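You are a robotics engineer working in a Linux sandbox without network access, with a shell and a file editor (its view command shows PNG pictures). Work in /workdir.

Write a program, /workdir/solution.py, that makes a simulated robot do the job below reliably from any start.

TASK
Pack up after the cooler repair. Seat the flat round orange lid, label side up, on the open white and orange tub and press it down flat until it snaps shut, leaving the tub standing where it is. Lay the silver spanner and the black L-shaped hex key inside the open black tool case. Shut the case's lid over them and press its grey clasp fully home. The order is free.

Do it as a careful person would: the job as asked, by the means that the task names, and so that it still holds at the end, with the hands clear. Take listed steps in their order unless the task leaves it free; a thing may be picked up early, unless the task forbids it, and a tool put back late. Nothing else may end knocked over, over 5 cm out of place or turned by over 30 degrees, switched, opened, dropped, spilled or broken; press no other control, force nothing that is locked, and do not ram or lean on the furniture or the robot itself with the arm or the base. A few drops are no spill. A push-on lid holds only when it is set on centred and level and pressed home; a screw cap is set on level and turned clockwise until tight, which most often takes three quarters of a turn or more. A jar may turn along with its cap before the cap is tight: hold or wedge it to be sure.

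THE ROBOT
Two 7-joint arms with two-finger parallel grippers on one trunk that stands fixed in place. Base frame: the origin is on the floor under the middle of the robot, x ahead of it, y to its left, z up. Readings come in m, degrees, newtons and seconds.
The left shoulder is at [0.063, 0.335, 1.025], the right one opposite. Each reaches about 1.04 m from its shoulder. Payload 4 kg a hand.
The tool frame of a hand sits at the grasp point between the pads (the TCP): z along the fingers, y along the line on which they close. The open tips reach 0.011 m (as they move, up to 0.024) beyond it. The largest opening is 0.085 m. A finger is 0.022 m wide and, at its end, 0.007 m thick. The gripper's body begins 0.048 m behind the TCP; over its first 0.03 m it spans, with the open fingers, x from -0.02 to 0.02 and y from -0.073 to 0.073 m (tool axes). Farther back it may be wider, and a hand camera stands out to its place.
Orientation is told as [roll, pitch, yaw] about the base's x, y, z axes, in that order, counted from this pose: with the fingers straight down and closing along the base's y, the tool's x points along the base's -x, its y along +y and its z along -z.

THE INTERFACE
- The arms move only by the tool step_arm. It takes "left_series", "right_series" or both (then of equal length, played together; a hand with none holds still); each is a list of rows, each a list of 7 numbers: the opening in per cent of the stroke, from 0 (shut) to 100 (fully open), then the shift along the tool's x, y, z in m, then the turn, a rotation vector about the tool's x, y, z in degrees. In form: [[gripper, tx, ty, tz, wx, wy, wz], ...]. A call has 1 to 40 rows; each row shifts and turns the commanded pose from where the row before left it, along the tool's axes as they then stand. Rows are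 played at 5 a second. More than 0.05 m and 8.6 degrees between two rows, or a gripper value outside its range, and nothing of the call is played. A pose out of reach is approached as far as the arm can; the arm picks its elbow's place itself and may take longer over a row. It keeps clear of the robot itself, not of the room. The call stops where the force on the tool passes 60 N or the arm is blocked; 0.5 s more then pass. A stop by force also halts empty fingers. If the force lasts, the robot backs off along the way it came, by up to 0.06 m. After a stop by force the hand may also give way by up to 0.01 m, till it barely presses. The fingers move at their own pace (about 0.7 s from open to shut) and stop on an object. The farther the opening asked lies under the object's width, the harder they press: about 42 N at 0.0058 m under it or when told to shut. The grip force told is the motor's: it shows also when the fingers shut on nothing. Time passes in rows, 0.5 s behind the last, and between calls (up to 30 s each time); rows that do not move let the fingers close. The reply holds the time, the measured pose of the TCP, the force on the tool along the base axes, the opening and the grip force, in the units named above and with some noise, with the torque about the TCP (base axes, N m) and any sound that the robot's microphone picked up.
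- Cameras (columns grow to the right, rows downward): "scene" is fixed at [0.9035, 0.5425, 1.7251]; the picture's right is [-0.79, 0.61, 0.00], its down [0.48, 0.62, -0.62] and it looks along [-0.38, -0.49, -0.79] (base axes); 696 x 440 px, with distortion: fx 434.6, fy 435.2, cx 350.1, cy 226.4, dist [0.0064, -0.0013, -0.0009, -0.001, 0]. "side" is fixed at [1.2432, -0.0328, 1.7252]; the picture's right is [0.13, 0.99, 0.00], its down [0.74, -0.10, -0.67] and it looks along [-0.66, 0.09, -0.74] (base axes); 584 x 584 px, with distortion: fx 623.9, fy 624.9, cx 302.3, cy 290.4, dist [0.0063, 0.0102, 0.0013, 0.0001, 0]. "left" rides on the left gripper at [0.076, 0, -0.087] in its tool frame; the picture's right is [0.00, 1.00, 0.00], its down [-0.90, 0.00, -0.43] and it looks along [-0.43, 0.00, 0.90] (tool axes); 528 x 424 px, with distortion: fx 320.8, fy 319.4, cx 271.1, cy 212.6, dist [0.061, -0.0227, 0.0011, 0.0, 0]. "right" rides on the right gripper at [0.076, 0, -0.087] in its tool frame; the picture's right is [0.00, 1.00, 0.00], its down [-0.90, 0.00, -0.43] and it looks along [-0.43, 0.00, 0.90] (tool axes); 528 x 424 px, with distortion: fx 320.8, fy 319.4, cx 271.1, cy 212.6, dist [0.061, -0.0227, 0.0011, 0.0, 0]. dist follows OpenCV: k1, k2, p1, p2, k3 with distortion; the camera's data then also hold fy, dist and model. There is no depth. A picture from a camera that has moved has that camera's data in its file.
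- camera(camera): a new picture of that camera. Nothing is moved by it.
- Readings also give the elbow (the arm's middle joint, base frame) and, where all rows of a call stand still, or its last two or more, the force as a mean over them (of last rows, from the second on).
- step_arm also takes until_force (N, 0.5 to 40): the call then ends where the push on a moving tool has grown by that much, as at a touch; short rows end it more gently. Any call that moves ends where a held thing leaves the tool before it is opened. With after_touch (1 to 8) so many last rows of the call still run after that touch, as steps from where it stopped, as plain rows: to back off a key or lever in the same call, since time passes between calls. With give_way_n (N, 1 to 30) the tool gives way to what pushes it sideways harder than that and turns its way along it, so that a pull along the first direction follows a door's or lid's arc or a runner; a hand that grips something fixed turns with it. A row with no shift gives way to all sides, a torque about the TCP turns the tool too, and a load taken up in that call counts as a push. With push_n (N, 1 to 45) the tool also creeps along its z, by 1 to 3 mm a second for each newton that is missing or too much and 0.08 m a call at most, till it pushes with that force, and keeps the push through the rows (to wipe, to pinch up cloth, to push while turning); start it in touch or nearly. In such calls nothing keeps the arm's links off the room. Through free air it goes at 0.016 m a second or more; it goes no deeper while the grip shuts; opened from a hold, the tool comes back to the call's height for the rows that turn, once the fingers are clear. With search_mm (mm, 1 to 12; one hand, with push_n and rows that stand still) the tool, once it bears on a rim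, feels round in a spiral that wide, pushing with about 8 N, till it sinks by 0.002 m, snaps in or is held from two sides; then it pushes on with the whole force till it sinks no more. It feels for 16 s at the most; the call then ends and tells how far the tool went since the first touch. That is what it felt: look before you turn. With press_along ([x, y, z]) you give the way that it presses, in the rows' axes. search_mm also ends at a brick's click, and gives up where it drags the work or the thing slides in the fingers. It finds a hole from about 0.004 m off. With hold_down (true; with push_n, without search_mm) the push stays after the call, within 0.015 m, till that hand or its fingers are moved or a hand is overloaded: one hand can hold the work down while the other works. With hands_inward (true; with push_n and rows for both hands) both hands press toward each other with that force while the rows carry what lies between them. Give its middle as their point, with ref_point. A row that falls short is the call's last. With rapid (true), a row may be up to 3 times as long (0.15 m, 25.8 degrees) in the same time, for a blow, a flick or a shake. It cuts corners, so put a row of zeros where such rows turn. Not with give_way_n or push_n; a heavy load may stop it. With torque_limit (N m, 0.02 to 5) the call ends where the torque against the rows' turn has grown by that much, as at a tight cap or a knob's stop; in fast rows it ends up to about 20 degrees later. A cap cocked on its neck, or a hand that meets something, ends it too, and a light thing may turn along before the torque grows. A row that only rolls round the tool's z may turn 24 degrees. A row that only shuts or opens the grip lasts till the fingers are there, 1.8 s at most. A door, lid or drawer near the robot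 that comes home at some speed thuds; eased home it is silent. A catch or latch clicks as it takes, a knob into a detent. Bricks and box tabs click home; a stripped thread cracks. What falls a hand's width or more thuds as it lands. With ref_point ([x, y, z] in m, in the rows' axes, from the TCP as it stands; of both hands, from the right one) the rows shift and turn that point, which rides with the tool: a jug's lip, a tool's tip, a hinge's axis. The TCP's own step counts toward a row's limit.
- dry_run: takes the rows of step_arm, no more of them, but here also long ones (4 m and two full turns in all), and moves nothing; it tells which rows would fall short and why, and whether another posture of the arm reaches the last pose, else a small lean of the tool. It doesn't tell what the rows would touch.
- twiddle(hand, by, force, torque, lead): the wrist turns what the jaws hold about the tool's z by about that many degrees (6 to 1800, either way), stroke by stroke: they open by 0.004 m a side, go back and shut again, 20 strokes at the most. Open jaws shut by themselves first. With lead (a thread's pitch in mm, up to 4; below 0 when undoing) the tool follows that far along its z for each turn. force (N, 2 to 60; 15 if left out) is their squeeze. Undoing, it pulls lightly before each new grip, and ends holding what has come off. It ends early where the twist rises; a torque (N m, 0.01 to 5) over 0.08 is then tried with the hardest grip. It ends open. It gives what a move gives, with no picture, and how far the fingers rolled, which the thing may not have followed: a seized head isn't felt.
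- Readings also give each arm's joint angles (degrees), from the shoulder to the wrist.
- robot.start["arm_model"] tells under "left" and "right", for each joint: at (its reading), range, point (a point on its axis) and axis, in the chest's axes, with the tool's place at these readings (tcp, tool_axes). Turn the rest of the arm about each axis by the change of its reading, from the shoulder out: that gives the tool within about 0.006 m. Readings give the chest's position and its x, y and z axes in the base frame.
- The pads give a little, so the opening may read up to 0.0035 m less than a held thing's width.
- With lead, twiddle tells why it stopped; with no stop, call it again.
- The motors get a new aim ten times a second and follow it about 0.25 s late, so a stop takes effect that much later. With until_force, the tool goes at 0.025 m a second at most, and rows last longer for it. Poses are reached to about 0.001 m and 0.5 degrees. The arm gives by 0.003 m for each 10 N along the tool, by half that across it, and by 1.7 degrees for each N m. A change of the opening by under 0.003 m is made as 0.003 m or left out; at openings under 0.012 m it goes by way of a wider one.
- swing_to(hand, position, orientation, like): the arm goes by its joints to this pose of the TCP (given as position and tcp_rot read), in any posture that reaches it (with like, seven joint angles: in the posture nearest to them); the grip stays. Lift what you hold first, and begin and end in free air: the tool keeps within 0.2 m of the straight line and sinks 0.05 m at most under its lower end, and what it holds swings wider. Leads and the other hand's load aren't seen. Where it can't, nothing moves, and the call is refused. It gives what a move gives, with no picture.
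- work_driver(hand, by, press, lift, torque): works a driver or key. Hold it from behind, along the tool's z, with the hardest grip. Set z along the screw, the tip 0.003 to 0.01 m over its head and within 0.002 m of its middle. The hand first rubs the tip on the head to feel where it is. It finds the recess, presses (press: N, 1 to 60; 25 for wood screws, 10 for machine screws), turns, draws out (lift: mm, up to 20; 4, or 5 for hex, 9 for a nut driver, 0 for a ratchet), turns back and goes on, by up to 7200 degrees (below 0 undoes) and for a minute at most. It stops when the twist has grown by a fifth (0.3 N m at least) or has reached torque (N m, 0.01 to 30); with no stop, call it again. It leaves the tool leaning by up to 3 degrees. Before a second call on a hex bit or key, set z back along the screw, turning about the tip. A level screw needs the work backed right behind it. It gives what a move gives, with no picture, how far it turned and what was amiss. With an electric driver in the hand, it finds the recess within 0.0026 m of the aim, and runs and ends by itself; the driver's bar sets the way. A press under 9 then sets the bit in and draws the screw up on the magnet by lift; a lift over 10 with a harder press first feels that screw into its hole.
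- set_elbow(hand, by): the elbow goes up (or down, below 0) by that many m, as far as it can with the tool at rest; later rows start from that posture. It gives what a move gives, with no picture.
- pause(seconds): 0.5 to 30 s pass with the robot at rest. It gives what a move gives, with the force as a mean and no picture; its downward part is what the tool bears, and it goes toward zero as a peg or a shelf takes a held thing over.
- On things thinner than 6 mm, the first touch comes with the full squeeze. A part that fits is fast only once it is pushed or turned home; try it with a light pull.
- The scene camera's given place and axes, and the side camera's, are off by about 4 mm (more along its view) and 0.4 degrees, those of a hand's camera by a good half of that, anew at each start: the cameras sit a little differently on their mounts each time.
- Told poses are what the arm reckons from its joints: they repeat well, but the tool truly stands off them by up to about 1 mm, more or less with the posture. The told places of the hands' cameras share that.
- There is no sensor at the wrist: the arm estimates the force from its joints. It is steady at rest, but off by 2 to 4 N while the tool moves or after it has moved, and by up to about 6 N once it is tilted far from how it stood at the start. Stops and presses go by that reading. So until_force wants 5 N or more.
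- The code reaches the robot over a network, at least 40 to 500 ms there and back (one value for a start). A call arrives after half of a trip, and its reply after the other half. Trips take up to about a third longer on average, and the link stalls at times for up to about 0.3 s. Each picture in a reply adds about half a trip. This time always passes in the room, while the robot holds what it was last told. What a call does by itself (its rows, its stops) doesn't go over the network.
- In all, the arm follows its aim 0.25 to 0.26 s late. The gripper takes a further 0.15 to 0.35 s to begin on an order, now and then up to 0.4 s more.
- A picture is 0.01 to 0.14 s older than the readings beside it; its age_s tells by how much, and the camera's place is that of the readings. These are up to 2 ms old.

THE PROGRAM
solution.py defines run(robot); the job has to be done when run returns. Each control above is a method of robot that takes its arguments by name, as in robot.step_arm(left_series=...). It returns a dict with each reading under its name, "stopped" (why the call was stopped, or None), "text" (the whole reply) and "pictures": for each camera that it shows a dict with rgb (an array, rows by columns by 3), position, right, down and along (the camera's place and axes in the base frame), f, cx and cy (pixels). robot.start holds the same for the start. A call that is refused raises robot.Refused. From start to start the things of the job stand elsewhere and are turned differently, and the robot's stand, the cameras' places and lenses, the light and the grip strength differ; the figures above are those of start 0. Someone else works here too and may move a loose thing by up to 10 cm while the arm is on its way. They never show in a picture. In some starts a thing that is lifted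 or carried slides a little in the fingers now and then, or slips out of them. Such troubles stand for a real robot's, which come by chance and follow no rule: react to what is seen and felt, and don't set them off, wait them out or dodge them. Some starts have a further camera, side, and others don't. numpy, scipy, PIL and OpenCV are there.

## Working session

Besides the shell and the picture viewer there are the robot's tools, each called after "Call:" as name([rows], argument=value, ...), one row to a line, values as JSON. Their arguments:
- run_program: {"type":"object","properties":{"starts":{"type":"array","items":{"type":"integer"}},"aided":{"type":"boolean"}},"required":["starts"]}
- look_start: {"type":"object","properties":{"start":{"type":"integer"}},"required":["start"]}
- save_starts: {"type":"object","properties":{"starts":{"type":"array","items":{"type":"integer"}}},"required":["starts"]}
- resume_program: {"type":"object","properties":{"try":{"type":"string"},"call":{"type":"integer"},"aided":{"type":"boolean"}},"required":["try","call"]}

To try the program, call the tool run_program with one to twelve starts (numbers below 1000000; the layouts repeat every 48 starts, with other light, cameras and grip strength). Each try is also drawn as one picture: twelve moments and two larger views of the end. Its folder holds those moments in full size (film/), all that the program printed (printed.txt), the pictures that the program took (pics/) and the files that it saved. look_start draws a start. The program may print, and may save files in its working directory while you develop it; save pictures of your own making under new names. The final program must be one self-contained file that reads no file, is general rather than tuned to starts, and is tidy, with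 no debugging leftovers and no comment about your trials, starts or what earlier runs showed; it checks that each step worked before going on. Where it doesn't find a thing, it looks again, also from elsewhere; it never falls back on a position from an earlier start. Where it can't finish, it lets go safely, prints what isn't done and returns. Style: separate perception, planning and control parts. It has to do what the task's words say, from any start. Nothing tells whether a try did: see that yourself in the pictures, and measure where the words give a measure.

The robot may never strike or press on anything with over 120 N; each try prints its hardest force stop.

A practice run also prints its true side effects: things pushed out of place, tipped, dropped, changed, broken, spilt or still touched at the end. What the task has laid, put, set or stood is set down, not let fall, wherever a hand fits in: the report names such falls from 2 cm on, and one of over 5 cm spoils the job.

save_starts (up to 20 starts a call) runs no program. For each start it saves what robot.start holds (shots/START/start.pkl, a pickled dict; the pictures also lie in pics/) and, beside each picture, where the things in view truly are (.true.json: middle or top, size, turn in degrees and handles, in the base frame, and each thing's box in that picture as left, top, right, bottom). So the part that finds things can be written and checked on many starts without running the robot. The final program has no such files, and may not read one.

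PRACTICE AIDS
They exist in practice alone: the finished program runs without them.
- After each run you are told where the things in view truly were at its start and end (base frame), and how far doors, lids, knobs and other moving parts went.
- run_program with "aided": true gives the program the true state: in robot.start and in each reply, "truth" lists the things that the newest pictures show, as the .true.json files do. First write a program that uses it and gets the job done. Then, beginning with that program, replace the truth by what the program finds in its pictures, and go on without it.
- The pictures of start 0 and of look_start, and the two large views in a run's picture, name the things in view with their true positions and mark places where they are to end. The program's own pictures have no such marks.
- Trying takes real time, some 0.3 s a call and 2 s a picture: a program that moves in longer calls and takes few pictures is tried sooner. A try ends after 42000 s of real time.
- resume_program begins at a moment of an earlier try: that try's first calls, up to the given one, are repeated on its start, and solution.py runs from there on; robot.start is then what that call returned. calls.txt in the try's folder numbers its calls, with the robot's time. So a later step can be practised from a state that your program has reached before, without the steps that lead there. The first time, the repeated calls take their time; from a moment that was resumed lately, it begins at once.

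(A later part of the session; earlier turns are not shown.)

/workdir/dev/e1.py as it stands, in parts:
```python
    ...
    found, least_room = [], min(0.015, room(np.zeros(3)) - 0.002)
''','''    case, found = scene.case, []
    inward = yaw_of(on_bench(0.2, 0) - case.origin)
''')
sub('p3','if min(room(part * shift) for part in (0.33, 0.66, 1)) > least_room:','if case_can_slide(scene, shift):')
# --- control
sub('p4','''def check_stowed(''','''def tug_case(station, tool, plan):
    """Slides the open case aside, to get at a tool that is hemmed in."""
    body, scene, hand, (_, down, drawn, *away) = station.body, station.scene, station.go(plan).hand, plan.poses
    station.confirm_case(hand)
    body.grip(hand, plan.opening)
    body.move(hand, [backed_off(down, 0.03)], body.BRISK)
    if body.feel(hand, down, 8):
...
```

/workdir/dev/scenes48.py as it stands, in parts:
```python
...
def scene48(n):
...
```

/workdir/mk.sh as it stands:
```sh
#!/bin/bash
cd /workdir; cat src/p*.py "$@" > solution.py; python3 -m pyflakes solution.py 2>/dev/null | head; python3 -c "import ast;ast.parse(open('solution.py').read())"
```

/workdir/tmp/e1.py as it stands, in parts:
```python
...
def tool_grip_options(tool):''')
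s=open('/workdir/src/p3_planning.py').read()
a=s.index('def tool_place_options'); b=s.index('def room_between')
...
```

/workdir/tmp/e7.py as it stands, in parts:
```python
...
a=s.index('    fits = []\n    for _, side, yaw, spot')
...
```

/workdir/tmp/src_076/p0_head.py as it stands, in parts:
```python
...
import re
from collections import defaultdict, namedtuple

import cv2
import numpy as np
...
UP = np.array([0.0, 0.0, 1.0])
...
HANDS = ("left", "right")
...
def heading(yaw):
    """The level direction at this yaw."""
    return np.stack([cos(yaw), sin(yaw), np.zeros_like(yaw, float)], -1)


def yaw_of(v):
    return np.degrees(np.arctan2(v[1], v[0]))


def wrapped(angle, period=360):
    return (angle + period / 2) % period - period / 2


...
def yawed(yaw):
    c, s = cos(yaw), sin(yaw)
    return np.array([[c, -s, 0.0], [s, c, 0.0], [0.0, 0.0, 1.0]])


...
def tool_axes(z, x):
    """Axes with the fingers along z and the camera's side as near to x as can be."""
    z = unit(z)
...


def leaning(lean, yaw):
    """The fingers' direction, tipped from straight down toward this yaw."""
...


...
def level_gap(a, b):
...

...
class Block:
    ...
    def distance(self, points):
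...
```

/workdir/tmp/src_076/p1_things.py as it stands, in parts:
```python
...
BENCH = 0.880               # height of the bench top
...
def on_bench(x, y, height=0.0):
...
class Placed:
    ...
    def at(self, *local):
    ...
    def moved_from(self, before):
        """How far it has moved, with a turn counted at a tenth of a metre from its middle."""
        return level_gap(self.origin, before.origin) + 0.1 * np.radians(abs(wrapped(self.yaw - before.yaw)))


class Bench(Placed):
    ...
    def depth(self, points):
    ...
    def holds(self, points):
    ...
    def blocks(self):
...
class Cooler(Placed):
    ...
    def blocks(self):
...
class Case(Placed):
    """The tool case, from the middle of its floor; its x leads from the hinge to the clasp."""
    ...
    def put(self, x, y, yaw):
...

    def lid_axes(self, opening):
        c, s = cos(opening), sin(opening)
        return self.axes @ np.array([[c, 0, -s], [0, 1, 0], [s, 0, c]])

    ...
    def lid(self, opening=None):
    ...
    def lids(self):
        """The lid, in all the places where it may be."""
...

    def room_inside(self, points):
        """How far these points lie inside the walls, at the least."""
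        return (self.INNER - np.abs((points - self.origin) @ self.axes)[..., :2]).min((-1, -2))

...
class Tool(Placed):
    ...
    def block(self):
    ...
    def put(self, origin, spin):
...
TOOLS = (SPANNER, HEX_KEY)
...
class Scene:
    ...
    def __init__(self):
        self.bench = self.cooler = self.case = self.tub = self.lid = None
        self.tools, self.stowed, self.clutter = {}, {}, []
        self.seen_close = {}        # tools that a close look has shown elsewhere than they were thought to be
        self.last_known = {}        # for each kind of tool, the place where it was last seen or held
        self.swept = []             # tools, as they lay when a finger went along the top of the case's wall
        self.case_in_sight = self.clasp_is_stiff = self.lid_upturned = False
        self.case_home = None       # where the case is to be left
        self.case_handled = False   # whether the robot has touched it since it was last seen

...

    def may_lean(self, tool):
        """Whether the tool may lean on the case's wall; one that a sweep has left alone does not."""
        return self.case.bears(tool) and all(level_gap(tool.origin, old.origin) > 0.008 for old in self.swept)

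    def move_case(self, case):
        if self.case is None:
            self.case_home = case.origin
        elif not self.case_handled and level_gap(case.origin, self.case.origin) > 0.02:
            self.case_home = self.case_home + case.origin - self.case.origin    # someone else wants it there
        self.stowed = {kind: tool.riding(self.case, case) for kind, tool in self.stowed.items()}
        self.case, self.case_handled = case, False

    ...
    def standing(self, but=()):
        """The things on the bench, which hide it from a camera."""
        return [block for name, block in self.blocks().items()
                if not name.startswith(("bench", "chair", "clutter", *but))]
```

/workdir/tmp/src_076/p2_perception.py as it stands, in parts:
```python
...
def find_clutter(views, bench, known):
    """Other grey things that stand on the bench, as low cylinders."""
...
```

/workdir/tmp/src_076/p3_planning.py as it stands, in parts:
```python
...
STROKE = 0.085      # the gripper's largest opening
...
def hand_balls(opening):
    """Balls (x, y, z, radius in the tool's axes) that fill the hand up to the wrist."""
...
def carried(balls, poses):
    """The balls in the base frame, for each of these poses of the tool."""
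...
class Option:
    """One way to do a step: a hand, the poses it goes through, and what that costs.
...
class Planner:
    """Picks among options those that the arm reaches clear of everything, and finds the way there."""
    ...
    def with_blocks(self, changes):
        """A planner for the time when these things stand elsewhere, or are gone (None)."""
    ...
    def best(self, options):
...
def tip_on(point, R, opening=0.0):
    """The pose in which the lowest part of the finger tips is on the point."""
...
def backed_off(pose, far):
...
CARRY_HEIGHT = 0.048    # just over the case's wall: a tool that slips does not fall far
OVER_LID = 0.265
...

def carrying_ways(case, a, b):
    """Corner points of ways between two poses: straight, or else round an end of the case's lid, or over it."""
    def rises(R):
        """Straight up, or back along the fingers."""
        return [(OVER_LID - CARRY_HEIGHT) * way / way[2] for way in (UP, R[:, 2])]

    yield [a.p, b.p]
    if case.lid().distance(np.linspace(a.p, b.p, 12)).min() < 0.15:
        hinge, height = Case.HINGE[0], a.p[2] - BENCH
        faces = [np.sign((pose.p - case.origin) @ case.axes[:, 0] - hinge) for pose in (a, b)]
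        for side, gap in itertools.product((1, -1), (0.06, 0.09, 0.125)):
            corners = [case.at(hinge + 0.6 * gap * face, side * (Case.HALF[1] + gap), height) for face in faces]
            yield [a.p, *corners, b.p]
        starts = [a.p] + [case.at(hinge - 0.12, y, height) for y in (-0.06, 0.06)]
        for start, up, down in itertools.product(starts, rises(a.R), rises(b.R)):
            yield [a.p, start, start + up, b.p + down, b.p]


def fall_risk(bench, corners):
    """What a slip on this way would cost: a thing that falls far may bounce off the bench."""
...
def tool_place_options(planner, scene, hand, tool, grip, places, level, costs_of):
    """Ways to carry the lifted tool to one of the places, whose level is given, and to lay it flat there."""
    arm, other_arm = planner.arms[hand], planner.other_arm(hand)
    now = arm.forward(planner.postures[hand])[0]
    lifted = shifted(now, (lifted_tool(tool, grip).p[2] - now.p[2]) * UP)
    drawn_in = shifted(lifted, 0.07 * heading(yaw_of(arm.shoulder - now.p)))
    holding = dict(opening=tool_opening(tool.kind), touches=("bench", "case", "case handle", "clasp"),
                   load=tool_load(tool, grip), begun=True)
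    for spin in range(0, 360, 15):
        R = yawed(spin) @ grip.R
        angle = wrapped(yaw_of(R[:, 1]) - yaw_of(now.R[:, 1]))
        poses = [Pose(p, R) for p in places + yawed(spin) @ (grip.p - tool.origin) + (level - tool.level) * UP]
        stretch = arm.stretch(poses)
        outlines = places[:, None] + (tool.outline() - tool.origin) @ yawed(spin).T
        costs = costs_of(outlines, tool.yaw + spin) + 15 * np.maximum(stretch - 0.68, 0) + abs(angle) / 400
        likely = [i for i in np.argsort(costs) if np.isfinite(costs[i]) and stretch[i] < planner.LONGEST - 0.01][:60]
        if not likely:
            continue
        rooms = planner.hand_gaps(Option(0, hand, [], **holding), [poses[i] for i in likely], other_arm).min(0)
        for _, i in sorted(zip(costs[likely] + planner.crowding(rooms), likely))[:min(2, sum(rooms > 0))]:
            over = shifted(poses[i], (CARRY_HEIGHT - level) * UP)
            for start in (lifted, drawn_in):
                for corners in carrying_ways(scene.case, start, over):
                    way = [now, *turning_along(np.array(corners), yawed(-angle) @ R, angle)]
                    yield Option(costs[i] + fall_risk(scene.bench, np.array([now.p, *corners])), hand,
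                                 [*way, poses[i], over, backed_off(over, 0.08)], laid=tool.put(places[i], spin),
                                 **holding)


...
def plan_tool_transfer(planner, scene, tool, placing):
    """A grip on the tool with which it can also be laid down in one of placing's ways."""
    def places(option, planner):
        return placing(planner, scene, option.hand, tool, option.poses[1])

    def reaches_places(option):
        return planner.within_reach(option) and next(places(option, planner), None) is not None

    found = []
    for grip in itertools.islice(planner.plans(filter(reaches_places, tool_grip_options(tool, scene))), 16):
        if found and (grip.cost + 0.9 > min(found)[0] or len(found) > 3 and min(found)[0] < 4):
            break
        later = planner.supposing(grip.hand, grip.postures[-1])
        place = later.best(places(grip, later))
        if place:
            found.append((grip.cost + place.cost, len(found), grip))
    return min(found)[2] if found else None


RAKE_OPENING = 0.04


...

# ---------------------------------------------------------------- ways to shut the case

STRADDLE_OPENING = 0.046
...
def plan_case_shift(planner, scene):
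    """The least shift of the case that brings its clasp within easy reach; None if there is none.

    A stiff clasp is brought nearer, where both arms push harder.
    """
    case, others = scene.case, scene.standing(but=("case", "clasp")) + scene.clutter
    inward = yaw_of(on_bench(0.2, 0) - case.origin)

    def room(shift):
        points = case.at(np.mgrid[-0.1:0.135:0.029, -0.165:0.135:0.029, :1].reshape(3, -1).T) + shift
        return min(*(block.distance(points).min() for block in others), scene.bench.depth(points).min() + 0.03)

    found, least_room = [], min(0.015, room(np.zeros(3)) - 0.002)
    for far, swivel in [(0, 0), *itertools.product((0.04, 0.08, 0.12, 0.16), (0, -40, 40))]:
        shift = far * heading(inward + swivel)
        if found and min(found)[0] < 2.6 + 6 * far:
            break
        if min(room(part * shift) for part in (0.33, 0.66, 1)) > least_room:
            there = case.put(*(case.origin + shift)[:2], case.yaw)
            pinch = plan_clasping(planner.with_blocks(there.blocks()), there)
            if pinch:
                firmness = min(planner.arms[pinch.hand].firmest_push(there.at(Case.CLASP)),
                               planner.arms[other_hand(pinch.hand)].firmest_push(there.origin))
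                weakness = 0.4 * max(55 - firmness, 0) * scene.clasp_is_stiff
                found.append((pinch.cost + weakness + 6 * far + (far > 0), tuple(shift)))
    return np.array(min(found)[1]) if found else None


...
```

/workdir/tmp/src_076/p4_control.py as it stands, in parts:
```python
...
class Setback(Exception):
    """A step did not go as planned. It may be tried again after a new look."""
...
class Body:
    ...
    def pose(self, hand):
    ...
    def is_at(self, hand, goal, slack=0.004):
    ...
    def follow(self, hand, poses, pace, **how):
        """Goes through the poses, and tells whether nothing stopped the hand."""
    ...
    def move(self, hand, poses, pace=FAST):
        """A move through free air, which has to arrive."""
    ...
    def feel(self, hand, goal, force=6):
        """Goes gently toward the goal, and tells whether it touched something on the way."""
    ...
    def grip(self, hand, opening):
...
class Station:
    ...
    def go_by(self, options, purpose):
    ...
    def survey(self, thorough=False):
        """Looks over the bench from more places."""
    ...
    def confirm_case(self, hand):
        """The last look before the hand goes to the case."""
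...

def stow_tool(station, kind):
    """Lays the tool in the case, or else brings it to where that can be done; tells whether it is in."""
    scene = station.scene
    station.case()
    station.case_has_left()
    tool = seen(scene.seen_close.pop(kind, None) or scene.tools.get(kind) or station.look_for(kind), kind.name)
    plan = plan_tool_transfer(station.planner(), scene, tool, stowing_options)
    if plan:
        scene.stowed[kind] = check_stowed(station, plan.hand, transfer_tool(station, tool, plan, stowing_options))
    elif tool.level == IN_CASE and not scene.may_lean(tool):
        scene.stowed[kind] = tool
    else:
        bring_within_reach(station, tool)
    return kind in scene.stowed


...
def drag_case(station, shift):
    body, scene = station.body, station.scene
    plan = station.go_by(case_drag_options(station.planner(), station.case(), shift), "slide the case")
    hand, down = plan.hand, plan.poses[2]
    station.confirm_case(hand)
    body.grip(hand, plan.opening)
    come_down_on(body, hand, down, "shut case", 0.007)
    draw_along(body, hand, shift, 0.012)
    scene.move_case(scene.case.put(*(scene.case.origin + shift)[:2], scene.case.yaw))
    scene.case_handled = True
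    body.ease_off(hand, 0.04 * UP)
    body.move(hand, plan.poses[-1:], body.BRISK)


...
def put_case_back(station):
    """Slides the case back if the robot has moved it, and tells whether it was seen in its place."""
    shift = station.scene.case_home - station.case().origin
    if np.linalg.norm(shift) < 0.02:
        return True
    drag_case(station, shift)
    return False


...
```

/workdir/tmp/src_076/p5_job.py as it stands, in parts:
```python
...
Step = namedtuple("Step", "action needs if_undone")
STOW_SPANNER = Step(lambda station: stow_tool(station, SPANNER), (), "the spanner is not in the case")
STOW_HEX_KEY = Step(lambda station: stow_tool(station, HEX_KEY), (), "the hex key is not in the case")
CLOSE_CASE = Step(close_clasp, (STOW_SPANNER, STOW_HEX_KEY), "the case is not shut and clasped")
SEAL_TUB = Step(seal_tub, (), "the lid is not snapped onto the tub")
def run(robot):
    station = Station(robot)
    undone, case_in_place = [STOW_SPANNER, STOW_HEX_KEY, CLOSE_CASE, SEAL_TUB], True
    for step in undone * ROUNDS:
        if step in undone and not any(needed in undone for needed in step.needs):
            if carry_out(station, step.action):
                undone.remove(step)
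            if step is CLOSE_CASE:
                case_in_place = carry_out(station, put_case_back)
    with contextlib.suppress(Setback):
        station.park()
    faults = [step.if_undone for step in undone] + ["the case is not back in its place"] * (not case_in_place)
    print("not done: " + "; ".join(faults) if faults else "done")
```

```bash
cd /workdir && cat > tmp/e_turn.py <<'EOF'
from dev.ed import sub
# ---- things
sub('p1','''        return level_gap(self.origin, before.origin) + 0.1 * np.radians(abs(wrapped(self.yaw - before.yaw)))
''','''        return level_gap(self.origin, before.origin) + 0.1 * np.radians(abs(self.turned_from(before)))

    def turned_from(self, before):
        return wrapped(self.yaw - before.yaw)
''')
sub('p1','''    def lid_axes(self, opening):
''','''    def slid(self, shift, spin=0.0):
        return self.put(*(self.origin + shift)[:2], self.yaw + spin)

    def way_to(self, goal):
        """The case at even steps from here to the goal."""
        shift, spin = goal.origin - self.origin, goal.turned_from(self)
        return [self.slid(part * shift, part * spin) for part in np.linspace(0, 1, 9)]

    def lid_axes(self, opening):
''')
sub('p1','''    def room_inside(self, points):
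''','''    def points(self):
        """Points all over the case, with its lid, handle and clasp."""
        corners = np.array([block.corners() for block in self.blocks().values()])
        starts, ends = np.triu_indices(8, 1)
        return np.linspace(corners[:, starts], corners[:, ends], 9).reshape(-1, 3)

    def room_inside(self, points):
''')
sub('p1','''        self.case_home = None       # where the case is to be left
''','''        self.case_home = None       # the case as it is to be left
        self.case_turns = 0         # how often the robot has set out to turn it for the tools
''')
sub('p1','''            self.case_home = case.origin
        elif not self.case_handled and level_gap(case.origin, self.case.origin) > 0.02:
            self.case_home = self.case_home + case.origin - self.case.origin    # someone else wants it there
''','''            self.case_home = case
        elif not self.case_handled and level_gap(case.origin, self.case.origin) > 0.02:   # someone wants it there
            self.case_home = self.case_home.slid(case.origin - self.case.origin, case.turned_from(self.case))
''')
sub('p1','''    def may_lean(self, tool):
''','''    def is_complete(self):
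        """Whether all the things of the job have a known place."""
        return self.lid is not None and self.tub is not None and {*self.tools, *self.stowed} == set(TOOLS)

    def may_lean(self, tool):
''')
sub('p1','''                if not name.startswith(("bench", "chair", "clutter", *but))]
''','''                if not name.startswith(("bench", "chair", "clutter", *but))]

    def room_to_slide(self, goal):
        """How near the case comes to the other things on the bench, at each step of its way to the goal."""
        others = self.standing(but=("case", "clasp")) + self.clutter + [tool.block() for tool in self.tools.values()]
        points = np.array([case.points() for case in self.case.way_to(goal)])
        return np.min([block.distance(points).min(1) for block in others], axis=0, initial=1.0)
''')
# ---- planning
sub('p3','''def carrying_ways(case, a, b):
    """Corner points of ways between two poses: straight, or else round an end of the case's lid, or over it."""
    def rises(R):
        """Straight up, or back along the fingers."""
        return [(OVER_LID - CARRY_HEIGHT) * way / way[2] for way in (UP, R[:, 2])]

    yield [a.p, b.p]
    if case.lid().distance(np.linspace(a.p, b.p, 12)).min() < 0.15:
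        hinge, height = Case.HINGE[0], a.p[2] - BENCH
        faces = [np.sign((pose.p - case.origin) @ case.axes[:, 0] - hinge) for pose in (a, b)]
        for side, gap in itertools.product((1, -1), (0.06, 0.09, 0.125)):
            corners = [case.at(hinge + 0.6 * gap * face, side * (Case.HALF[1] + gap), height) for face in faces]
            yield [a.p, *corners, b.p]
        starts = [a.p] + [case.at(hinge - 0.12, y, height) for y in (-0.06, 0.06)]
        for start, up, down in itertools.product(starts, rises(a.R), rises(b.R)):
            yield [a.p, start, start + up, b.p + down, b.p]
''','''def ways_round_lid(case, a, b):
    """Corner points of level ways between two points, round an end of the case's lid."""
    hinge, height = Case.HINGE[0], a[2] - BENCH
    faces = [np.sign((point - case.origin) @ case.axes[:, 0] - hinge) for point in (a, b)]
    for side, gap in itertools.product((1, -1), (0.06, 0.09, 0.125)):
        yield [a, *(case.at(hinge + 0.6 * gap * face, side * (Case.HALF[1] + gap), height) for face in faces), b]


def carrying_ways(case, a, b):
    """Corner points of ways between two poses: straight, or else round the case's lid, or over it."""
    def rises(R):
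        """Straight up, or back along the fingers."""
        return [(OVER_LID - CARRY_HEIGHT) * way / way[2] for way in (UP, R[:, 2])]

    yield [a.p, b.p]
    if case.lid().distance(np.linspace(a.p, b.p, 12)).min() < 0.15:
        yield from ways_round_lid(case, a.p, b.p)
        starts = [a.p] + [case.at(Case.HINGE[0] - 0.12, y, a.p[2] - BENCH) for y in (-0.06, 0.06)]
        for start, up, down in itertools.product(starts, rises(a.R), rises(b.R)):
            yield [a.p, start, start + up, b.p + down, b.p]
''')
sub('p3','''                    yield Option(costs[i] + fall_risk(scene.bench, np.array([now.p, *corners])), hand,
                                 [*way, poses[i], over, backed_off(over, 0.08)], laid=tool.put(places[i], spin),
                                 **holding)
''','''                    risk = fall_risk(scene.bench, np.array([now.p, *corners]))
                    yield Option(costs[i] + risk, hand, [*way, poses[i], over, backed_off(over, 0.08)],
                                 risk=risk, laid=tool.put(places[i], spin), **holding)
''')
sub('p3','''    """A grip on the tool with which it can also be laid down in one of placing's ways."""''',
 '''    """A grip on the tool with which it can also be laid down in one of placing's ways, with that way's risk."""''')
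sub('p3','''        if place:
            found.append((grip.cost + place.cost, len(found), grip))
    return min(found)[2] if found else None


RAKE_OPENING''','''        if place:
            grip.risk = place.risk
            found.append((grip.cost + place.cost, len(found), grip))
    return min(found)[2] if found else None


RAKE_OPENING''')
sub('p3','''# ---------------------------------------------------------------- ways to shut the case
''','''# ---------------------------------------------------------------- ways to turn the open case

RISKY = 0.9     # the risk of a way that leads high over the lid, or close along the bench's edge
WALL_WIDTH, WALL_OPENING = 0.007, 0.03


def wall_grip_pose(case, along, lean, side):
    """The fingers astride the end wall that has no handle, with their tips higher than a tool in the case."""
    point = case.at(along, Case.HALF[1] - WALL_WIDTH / 2, 0.013)
    return tip_on(point, tool_axes(leaning(lean, case.yaw), side * case.axes[:, 0]), WALL_WIDTH)


def case_turning_options(case, goal):
    for along, lean, side in itertools.product((0.02, 0.05), (0, -20, 20), (1, -1)):
        poses = [wall_grip_pose(place, along, lean, side) for place in case.way_to(goal)]
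        poses = [backed_off(poses[0], 0.12), *poses, backed_off(poses[-1], 0.12)]
        balls = carried(hand_balls(STROKE), poses[:2])
        room = min((lid.distance(balls[..., :3]) - balls[..., 3]).min() for lid in case.lids())
        for hand in HANDS if room > 0.015 else ():
            yield Option(abs(lean) / 40 + 5 * along + 20 * max(0.04 - room, 0), hand, poses, WALL_OPENING,
                         ("bench",), tuple(case.blocks()), astride=(along, lean, side))


def rough_stowing_risk(planner, bench, case, tool):
    """A quick guess at the risk of the best low way from the tool into the case."""
    ends = [point + CARRY_HEIGHT * UP for point in (tool.origin, case.at(0.02, 0, 0))]
    risks = [2 * RISKY]
    for corners in map(np.array, [ends, *ways_round_lid(case, *ends)]):
        in_reach = any(level_gap(point, arm.shoulder) < 0.7 for arm in planner.arms.values() for point in corners[1:2])
        if in_reach and case.lid().distance(np.linspace(corners[:-1], corners[1:], 12)).min() > 0.07:
            risks.append(fall_risk(bench, corners))
    return min(risks)


def stowing_risk(planner, scene, case):
    """The risk of taking all the tools to the case, if it stood there."""
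    planner, scene = planner.with_blocks(case.blocks()), copy.copy(scene)
    scene.move_case(case)
    plans = [plan_tool_transfer(planner, scene, tool, stowing_options) for tool in scene.tools.values()]
    return sum(plan.risk if plan else RISKY for plan in plans)


def plan_case_turn(planner, scene):
    """A place for the open case to which the tools have a lower and safer way; None if there is none."""
    case, bench, guesses = scene.case, scene.bench, []
    for spin, inward, aside in itertools.product(range(-75, 76, 25), (0, 0.05, 0.1), np.arange(-0.1, 0.11, 0.05)):
        there = case.slid(bench.axes @ (inward, aside, 0), spin)
        room = scene.room_to_slide(there).min()
        if room > 0.008:
            effort = there.moved_from(case) + 10 * max(0.025 - room, 0)
            risk = sum(rough_stowing_risk(planner, bench, there, tool) for tool in scene.tools.values())
            guesses.append((effort + risk, effort, there))
    doable = (guess for guess in sorted(guesses, key=lambda guess: guess[0])[:20]
              if planner.best(case_turning_options(case, guess[2])))
    found = [(effort + stowing_risk(planner, scene, there), there) for _, effort, there in itertools.islice(doable, 5)]
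    return min([(stowing_risk(planner, scene, case) - 0.2, None), *found], key=lambda entry: entry[0])[1]


# ---------------------------------------------------------------- ways to shut the case
''')
sub('p3','''    case, others = scene.case, scene.standing(but=("case", "clasp")) + scene.clutter
    inward = yaw_of(on_bench(0.2, 0) - case.origin)

    def room(shift):
        points = case.at(np.mgrid[-0.1:0.135:0.029, -0.165:0.135:0.029, :1].reshape(3, -1).T) + shift
        return min(*(block.distance(points).min() for block in others), scene.bench.depth(points).min() + 0.03)

    found, least_room = [], min(0.015, room(np.zeros(3)) - 0.002)
    for far, swivel in [(0, 0), *itertools.product((0.04, 0.08, 0.12, 0.16), (0, -40, 40))]:
        shift = far * heading(inward + swivel)
        if found and min(found)[0] < 2.6 + 6 * far:
            break
        if min(room(part * shift) for part in (0.33, 0.66, 1)) > least_room:
            there = case.put(*(case.origin + shift)[:2], case.yaw)
''','''    case, found = scene.case, []
    inward = yaw_of(on_bench(0.2, 0) - case.origin)
    for far, swivel in [(0, 0), *itertools.product((0.04, 0.08, 0.12, 0.16), (0, -40, 40))]:
        shift = far * heading(inward + swivel)
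        if found and min(found)[0] < 2.6 + 6 * far:
            break
        there = case.slid(shift)
        depths = [scene.bench.depth(place.points()).min() + 0.015 for place in case.way_to(there)]
        rooms = np.minimum(scene.room_to_slide(there), depths)
        if rooms.min() > min(0.015, rooms[0] - 0.002):
''')
# ---- control
sub('p4','''def stow_tool(station, kind):
    """Lays the tool in the case, or else brings it to where that can be done; tells whether it is in."""
''','''def turn_case(station, goal):
    """Takes the open case by its end wall and slides it to the goal, so gently that its lid stays up."""
    body, scene = station.body, station.scene
    plan = station.go_by(case_turning_options(scene.case, goal), "turn the case")
    hand = plan.hand
    station.confirm_case(hand)
    astride, *way = (wall_grip_pose(case, *plan.astride) for case in scene.case.way_to(goal))
    body.grip(hand, plan.opening)
    body.move(hand, [backed_off(astride, 0.03)], body.BRISK)
    if body.feel(hand, astride, 8) and not body.is_at(hand, astride, 0.005):
        raise Setback("the fingers met something at the case's wall")
    body.grip(hand, 0)
    if not holds(body, hand, WALL_WIDTH):
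        raise Setback("the case's wall is not in the fingers")
    body.follow(hand, way, 0.005, until_force=20)
    reached = body.pose(hand)
    spin = yaw_of(reached.R[:, 1]) - yaw_of(astride.R[:, 1])
    scene.move_case(scene.case.slid(reached.p + yawed(spin) @ (scene.case.origin - astride.p) - scene.case.origin, spin))
    scene.case_handled = True
    del station.at_work[hand]
    body.grip(hand, plan.opening)
    body.move(hand, [backed_off(reached, 0.12)], body.BRISK)


def turn_case_for_tools(station):
    """Turns the case if that gives the tools a safer way into it, and tells whether it did."""
    scene = station.scene
    goal = scene.is_complete() and scene.case_turns < 3 and plan_case_turn(station.planner(), scene)
    if goal:
        scene.case_turns += 1
        turn_case(station, goal)
    return bool(goal)


def turn_case_back(station):
    """Turns the case back if the robot has turned it, and tells whether it was seen in its place."""
    scene, case = station.scene, station.case()
    if not scene.case_turns or case.moved_from(scene.case_home) < 0.025:
        return True
    if not case.opening or not scene.room_to_slide(scene.case_home).min():
        raise Setback("the case cannot be turned back")
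    turn_case(station, scene.case_home)
    return False


def stow_tool(station, kind):
    """Lays the tool in the case, or else prepares the way for that; tells whether it is in."""
''')
sub('p4','''    plan = plan_tool_transfer(station.planner(), scene, tool, stowing_options)
    if plan:
        scene.stowed''','''    scene.tools[kind] = tool
    plan = plan_tool_transfer(station.planner(), scene, tool, stowing_options)
    if plan and plan.risk > RISKY and turn_case_for_tools(station):
        return False
    if plan:
        scene.stowed''')
sub('p4','''    scene.move_case(scene.case.put(*(scene.case.origin + shift)[:2], scene.case.yaw))
''','''    scene.move_case(scene.case.slid(shift))
''')
sub('p4','''    shift = station.scene.case_home - station.case().origin
''','''    shift = station.scene.case_home.origin - station.case().origin
''')
sub('p5','''CLOSE_CASE = Step(''','''TURN_CASE_BACK = Step(turn_case_back, (STOW_SPANNER, STOW_HEX_KEY), "the case is not turned back")
CLOSE_CASE = Step(''')
sub('p5','''[STOW_SPANNER, STOW_HEX_KEY, CLOSE_CASE, SEAL_TUB], True''','''[STOW_SPANNER, STOW_HEX_KEY, TURN_CASE_BACK, CLOSE_CASE, SEAL_TUB], True''')
EOF
PYTHONPATH=. python3 tmp/e_turn.py && ./mk.sh && awk 'length>120' src/*.py
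cat > dev/t_turn.py <<'EOF'
exec(open('/workdir/dev/scenes48.py').read())
import time
for n in [int(a) for a in sys.argv[1:]]:
    sc=scene48(n); sc.case_home=sc.case; sc.case_turns=0; pl=Planner(arms,sc,Q); case=sc.case; t=time.time()
    def risks(pl,sc): return [round(float(p.risk),2) if p else None for tool in sc.tools.values() for p in [plan_tool_transfer(pl,sc,tool,stowing_options)]]
    r=risks(pl,sc); o=f'{n} yaw {wrapped(case.yaw):.0f} risks {r} {time.time()-t:.0f}s complete {sc.is_complete()}'
    if any(x and x>RISKY for x in r):
        t=time.time(); g=plan_case_turn(pl,sc); o+=f' plan {time.time()-t:.0f}s'
        if g:
            p=pl.best(case_turning_options(case,g)); s2=copy.copy(sc); s2.move_case(g); p2=Planner(arms,s2,Q)
            o+=f' -> spin {g.turned_from(case):.0f} shift {((g.origin-case.origin)@sc.bench.axes)[:2].round(2)} room {sc.room_to_slide(g).min():.3f} {p.hand} {p.astride} {p.cost:.1f} risks {risks(p2,s2)} back {bool(p2.best(case_turning_options(g,case)))}'
    print(o,flush=True)
EOF
(timeout 570 python3 dev/t_turn.py 3 11 19 32 42 > tmp/s0.txt 2>&1 &) ; timeout 570 python3 dev/t_turn.py 5 12 22 40 45 > tmp/s1.txt 2>&1; sleep 5; cat tmp/s0.txt tmp/s1.txt
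```

```text
    scene.move_case(scene.case.slid(reached.p + yawed(spin) @ (scene.case.origin - astride.p) - scene.case.origin, spin))
3 yaw 80 risks [1.53, 1.6] 21s complete True plan 75s -> spin -75 shift [0. 0.] room 0.057 left (0.02, 0, 1) 0.2 risks [0.21, 0.26] back True
11 yaw 70 risks [1.47, 1.96] 15s complete True plan 52s -> spin -75 shift [ 0.  -0.1] room 0.075 left (0.02, 0, 1) 0.2 risks [0.3, 0.32] back True
19 yaw 141 risks [1.51, None] 6s complete True plan 22s -> spin 25 shift [ 0.1 -0.1] room 0.027 right (0.05, 0, 1) 0.3 risks [0.3, None] back True
32 yaw -3 risks [1.99, 1.3] 16s complete True plan 16s
42 yaw 103 risks [1.19, 1.42] 11s complete True plan 43s -> spin 50 shift [ 0.  -0.1] room 0.045 right (0.05, 0, -1) 0.3 risks [0.19, 0.39] back True
5 yaw 96 risks [1.17, 1.05] 17s complete True plan 87s -> spin 50 shift [0.   0.05] room 0.008 right (0.02, 0, 1) 0.5 risks [0.39, 0.21] back True
12 yaw 89 risks [1.73] 5s complete False plan 36s -> spin -25 shift [ 0.   -0.05] room 0.020 left (0.02, 0, 1) 0.3 risks [0.43] back True
22 yaw 73 risks [1.26, 1.03] 24s complete True plan 24s
40 yaw 110 risks [1.73, 1.25] 13s complete True plan 59s -> spin 50 shift [ 0.05 -0.1 ] room 0.022 right (0.02, 0, 1) 0.5 risks [0.48, 0.14] back True
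45 yaw 93 risks [1.47, 1.32] 30s complete True plan 69s -> spin -50 shift [-0.  -0.1] room 0.025 right (0.02, 0, 1) 0.4 risks [0.2, 0.35] back True
```

```bash
cd /workdir && cat > tmp/e_turn2.py <<'EOF'
from dev.ed import sub
s=open('src/p3_planning.py').read()
a=s.index('def rough_stowing_risk'); b=s.index('def stowing_risk')
s=s[:a]+'''def rough_stowing_risk(planner, bench, case, tool):
    """A quick guess at the risk of the best low way from the tool into the case."""
    ends = [point + CARRY_HEIGHT * UP for point in (tool.origin, case.at(0.02, 0, 0))]
    risks = [2 * RISKY]
    for corners in map(np.array, [ends, *ways_round_lid(case, *ends)]):
        points = np.linspace(corners[:-1], corners[1:], 12)
        reach = min(max(level_gap(corner, arm.shoulder) for corner in corners[1:]) for arm in planner.arms.values())
        if case.lid().distance(points).min() > 0.07:
            risks.append(fall_risk(bench, corners) + 5 * max(reach - 0.66, 0))
    return min(risks)


'''+s[b:]
a=s.index('def plan_case_turn'); b=s.index('# ---------------------------------------------------------------- ways to shut')
s=s[:a]+'''def likely_turn(planner, scene, spin):
    """For the case turned by so much, the place that promises most: (promise, effort, case), or None."""
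    guesses = []
    for inward, aside in itertools.product((0, 0.05, 0.1), (0, 0.05, -0.05, 0.1, -0.1)):
        there = scene.case.slid(scene.bench.axes @ (inward, aside, 0), spin)
        room = scene.room_to_slide(there).min()
        if room > 0.008:
            effort = there.moved_from(scene.case) + 10 * max(0.025 - room, 0)
            risk = sum(rough_stowing_risk(planner, scene.bench, there, tool) for tool in scene.tools.values())
            guesses.append((effort + risk, effort, there))
    return min(guesses, key=itemgetter(0), default=None)


def plan_case_turn(planner, scene):
    """A place for the open case to which the tools have a lower and safer way; None if there is none."""
    guesses = filter(None, (likely_turn(planner, scene, spin) for spin in range(-75, 76, 25)))
    found = [(stowing_risk(planner, scene, scene.case) - 0.2, None)]
    for promise, effort, there in sorted(guesses, key=itemgetter(0)):
        if promise + 0.1 < min(cost for cost, _ in found) and planner.best(case_turning_options(scene.case, there)):
            found.append((effort + stowing_risk(planner, scene, there), there))
    return min(found, key=itemgetter(0))[1]


'''+s[b:]
open('src/p3_planning.py','w').write(s)
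sub('p0','from collections import defaultdict, namedtuple\n','from collections import defaultdict, namedtuple\nfrom operator import itemgetter\n')
sub('p4','''    reached = body.pose(hand)
    spin = yaw_of(reached.R[:, 1]) - yaw_of(astride.R[:, 1])
    scene.move_case(scene.case.slid(reached.p + yawed(spin) @ (scene.case.origin - astride.p) - scene.case.origin, spin))
''','''    reached, case = body.pose(hand), scene.case
    spin = yaw_of(reached.R[:, 1]) - yaw_of(astride.R[:, 1])
    scene.move_case(case.slid(reached.p + yawed(spin) @ (case.origin - astride.p) - case.origin, spin))
''')
EOF
PYTHONPATH=. python3 tmp/e_turn2.py && ./mk.sh && awk 'length>120' src/*.py; grep -n "key=lambda" src/*.py | cut -c1-170
(timeout 570 python3 dev/t_turn.py 3 11 19 32 42 > tmp/s0.txt 2>&1 &) ; timeout 570 python3 dev/t_turn.py 5 12 22 40 45 > tmp/s1.txt 2>&1; sleep 5; cat tmp/s0.txt tmp/s1.txt
```

```text
src/p2_perception.py:184:    start = max(itertools.product(offsets, tilts), key=lambda x: score(*x))
src/p2_perception.py:215:    return max((climb(score, x, steps) for x in likely), key=lambda fit: fit[1])[0]
src/p2_perception.py:324:                   key=lambda found: covered(found).sum() * (1 if found.opening else favour_shut))
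src/p2_perception.py:373:    return max(found, key=lambda sighting: sighting[1])
src/p2_perception.py:387:    thing, quality = max(sightings, key=lambda sighting: sighting[1])
src/p2_perception.py:568:    return Tool(SPANNER, *max(fits, key=lambda fit: fit[1])[0])
src/p2_perception.py:636:        tool, quality = max(fits, key=lambda fit: fit[1])
src/p3_planning.py:260:            ready.sort(key=lambda plan: plan.cost)
src/p3_planning.py:303:            strain, option.postures, option.route = min(found, key=lambda entry: entry[0])
src/p3_planning.py:567:    shoulder = min((arm.shoulder for arm in planner.arms.values()), key=lambda p: level_gap(p, scene.case.origin))
src/p3_planning.py:624:    borne = max(outline[case.is_over_wall(outline, 0.002)], key=lambda point: level_gap(point, tool.origin))
src/p4_control.py:62:            self.mounts[camera] = max(self.mounts[camera], find_mount(picture), key=lambda mount: mount.quality)
src/p4_control.py:227:        for hand in hands or sorted(HANDS, key=lambda hand: (-self.body.pose(hand).p[2].round(2), hand == "left")):
3 yaw 80 risks [1.53, 1.6] 15s complete True plan 23s -> spin -75 shift [0. 0.] room 0.057 left (0.02, 0, 1) 0.2 risks [0.21, 0.26] back True
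11 yaw 70 risks [1.47, 1.96] 13s complete True plan 20s -> spin -75 shift [ 0.  -0.1] room 0.075 left (0.02, 0, 1) 0.2 risks [0.3, 0.32] back True
19 yaw 141 risks [1.51, None] 6s complete True plan 30s -> spin 0 shift [ 0.05 -0.05] room 0.060 right (0.05, 0, 1) 0.3 risks [0.42, None] back True
32 yaw -3 risks [1.99, 1.3] 14s complete True plan 13s
42 yaw 103 risks [1.19, 1.42] 9s complete True plan 15s -> spin 75 shift [ 0.  -0.1] room 0.045 right (0.05, 0, -1) 0.3 risks [0.18, 0.37] back True
5 yaw 96 risks [1.17, 1.05] 12s complete True plan 21s -> spin 50 shift [0.   0.05] room 0.008 right (0.02, 0, 1) 0.5 risks [0.39, 0.21] back True
12 yaw 89 risks [1.73] 5s complete False plan 9s -> spin -75 shift [ 0.   -0.05] room 0.020 left (0.02, 0, 1) 0.3 risks [0.38] back True
22 yaw 73 risks [1.26, 1.03] 20s complete True plan 26s
40 yaw 110 risks [1.73, 1.25] 11s complete True plan 30s -> spin 75 shift [ 0.  -0.1] room 0.025 right (0.02, 0, 1) 0.5 risks [0.45, 0.19] back True
45 yaw 93 risks [1.47, 1.32] 29s complete True plan 34s -> spin -75 shift [ 0.   -0.05] room 0.062 right (0.02, 0, 1) 0.4 risks [0.26, 0.32] back True
```

```bash
cd /workdir && sed -i 's/key=lambda fit: fit\[1\]/key=itemgetter(1)/; s/key=lambda sighting: sighting\[1\]/key=itemgetter(1)/; s/key=lambda entry: entry\[0\]/key=itemgetter(0)/' src/p2*.py src/p3*.py && cat > tmp/d22.py <<'EOF'
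exec(open('/workdir/dev/scenes48.py').read())
n=22; sc=scene48(n); sc.case_home=sc.case; sc.case_turns=0; pl=Planner(arms,sc,Q); case=sc.case
for spin in range(-75,76,25):
    g=likely_turn(pl,sc,spin)
    if not g: print(spin,None); continue
    pr,ef,th=g; p=pl.best(case_turning_options(case,th))
    print(spin,round(pr,2),round(ef,2),((th.origin-case.origin)@sc.bench.axes)[:2].round(2),p and (p.hand,p.astride),round(stowing_risk(pl,sc,th),2),flush=True)
EOF
python3 tmp/d22.py
```

```text
-75 None
-50 None
-25 None
0 None
25 None
50 None
75 None
```

```bash
cd /workdir && cat > tmp/d22.py <<'EOF'
exec(open('/workdir/dev/scenes48.py').read())
for n in (22,5,12,32):
    sc=scene48(n); P=sc.case.points(); B={**sc.blocks(),**{k.name:t.block() for k,t in sc.tools.items()}}
    print(n,{k:round(float(b.distance(P).min()),3) for k,b in B.items() if not k.startswith(('case','clasp','bench','chair'))})
EOF
python3 tmp/d22.py; ls runs | grep -E "start(214|204|197)"; head -5 runs/*start204/printed.txt
```

```text
22 {'clutter 0': 0.282, 'clutter 1': 0.56, 'cooler': 0.0, 'cooler handles': 0.034, 'cooler latch': 0.174, 'tub': 0.269, 'lid': 0.121, 'spanner': 0.252, 'hex key': 0.041}
5 {'clutter 0': 0.361, 'clutter 1': 0.508, 'cooler': 0.017, 'cooler handles': 0.085, 'cooler latch': 0.12, 'tub': 0.232, 'lid': 0.23, 'spanner': 0.155, 'hex key': 0.029}
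12 {'clutter 0': 0.258, 'clutter 1': 0.71, 'cooler': 0.144, 'cooler handles': 0.17, 'cooler latch': 0.325, 'tub': 0.038, 'lid': 0.02, 'spanner': 0.29}
32 {'clutter 0': 0.127, 'clutter 1': 0.601, 'cooler': 0.0, 'cooler handles': 0.007, 'cooler latch': 0.205, 'tub': 0.067, 'lid': 0.116, 'spanner': 0.167, 'hex key': 0.082}
062_start197
063_start204
063_start214
setback: the hex key is not seen
done
```

```bash
cd /workdir && cat > tmp/e_turn3.py <<'EOF'
from dev.ed import sub
sub('p4','''        """Looks over the bench from more places."""
''','''        """Looks over the bench from more places, and from still more if a thing is missing."""
''')
sub('p4','''        scene.clutter = find_clutter(views, scene.bench, scene.standing())
''','''        scene.clutter = find_clutter(views, scene.bench, scene.standing())
        if not (thorough or scene.is_complete()):
            self.survey(thorough=True)
''')
EOF
PYTHONPATH=. python3 tmp/e_turn3.py && ./mk.sh && awk 'length>120' src/*.py
```

```text
(no output)
```

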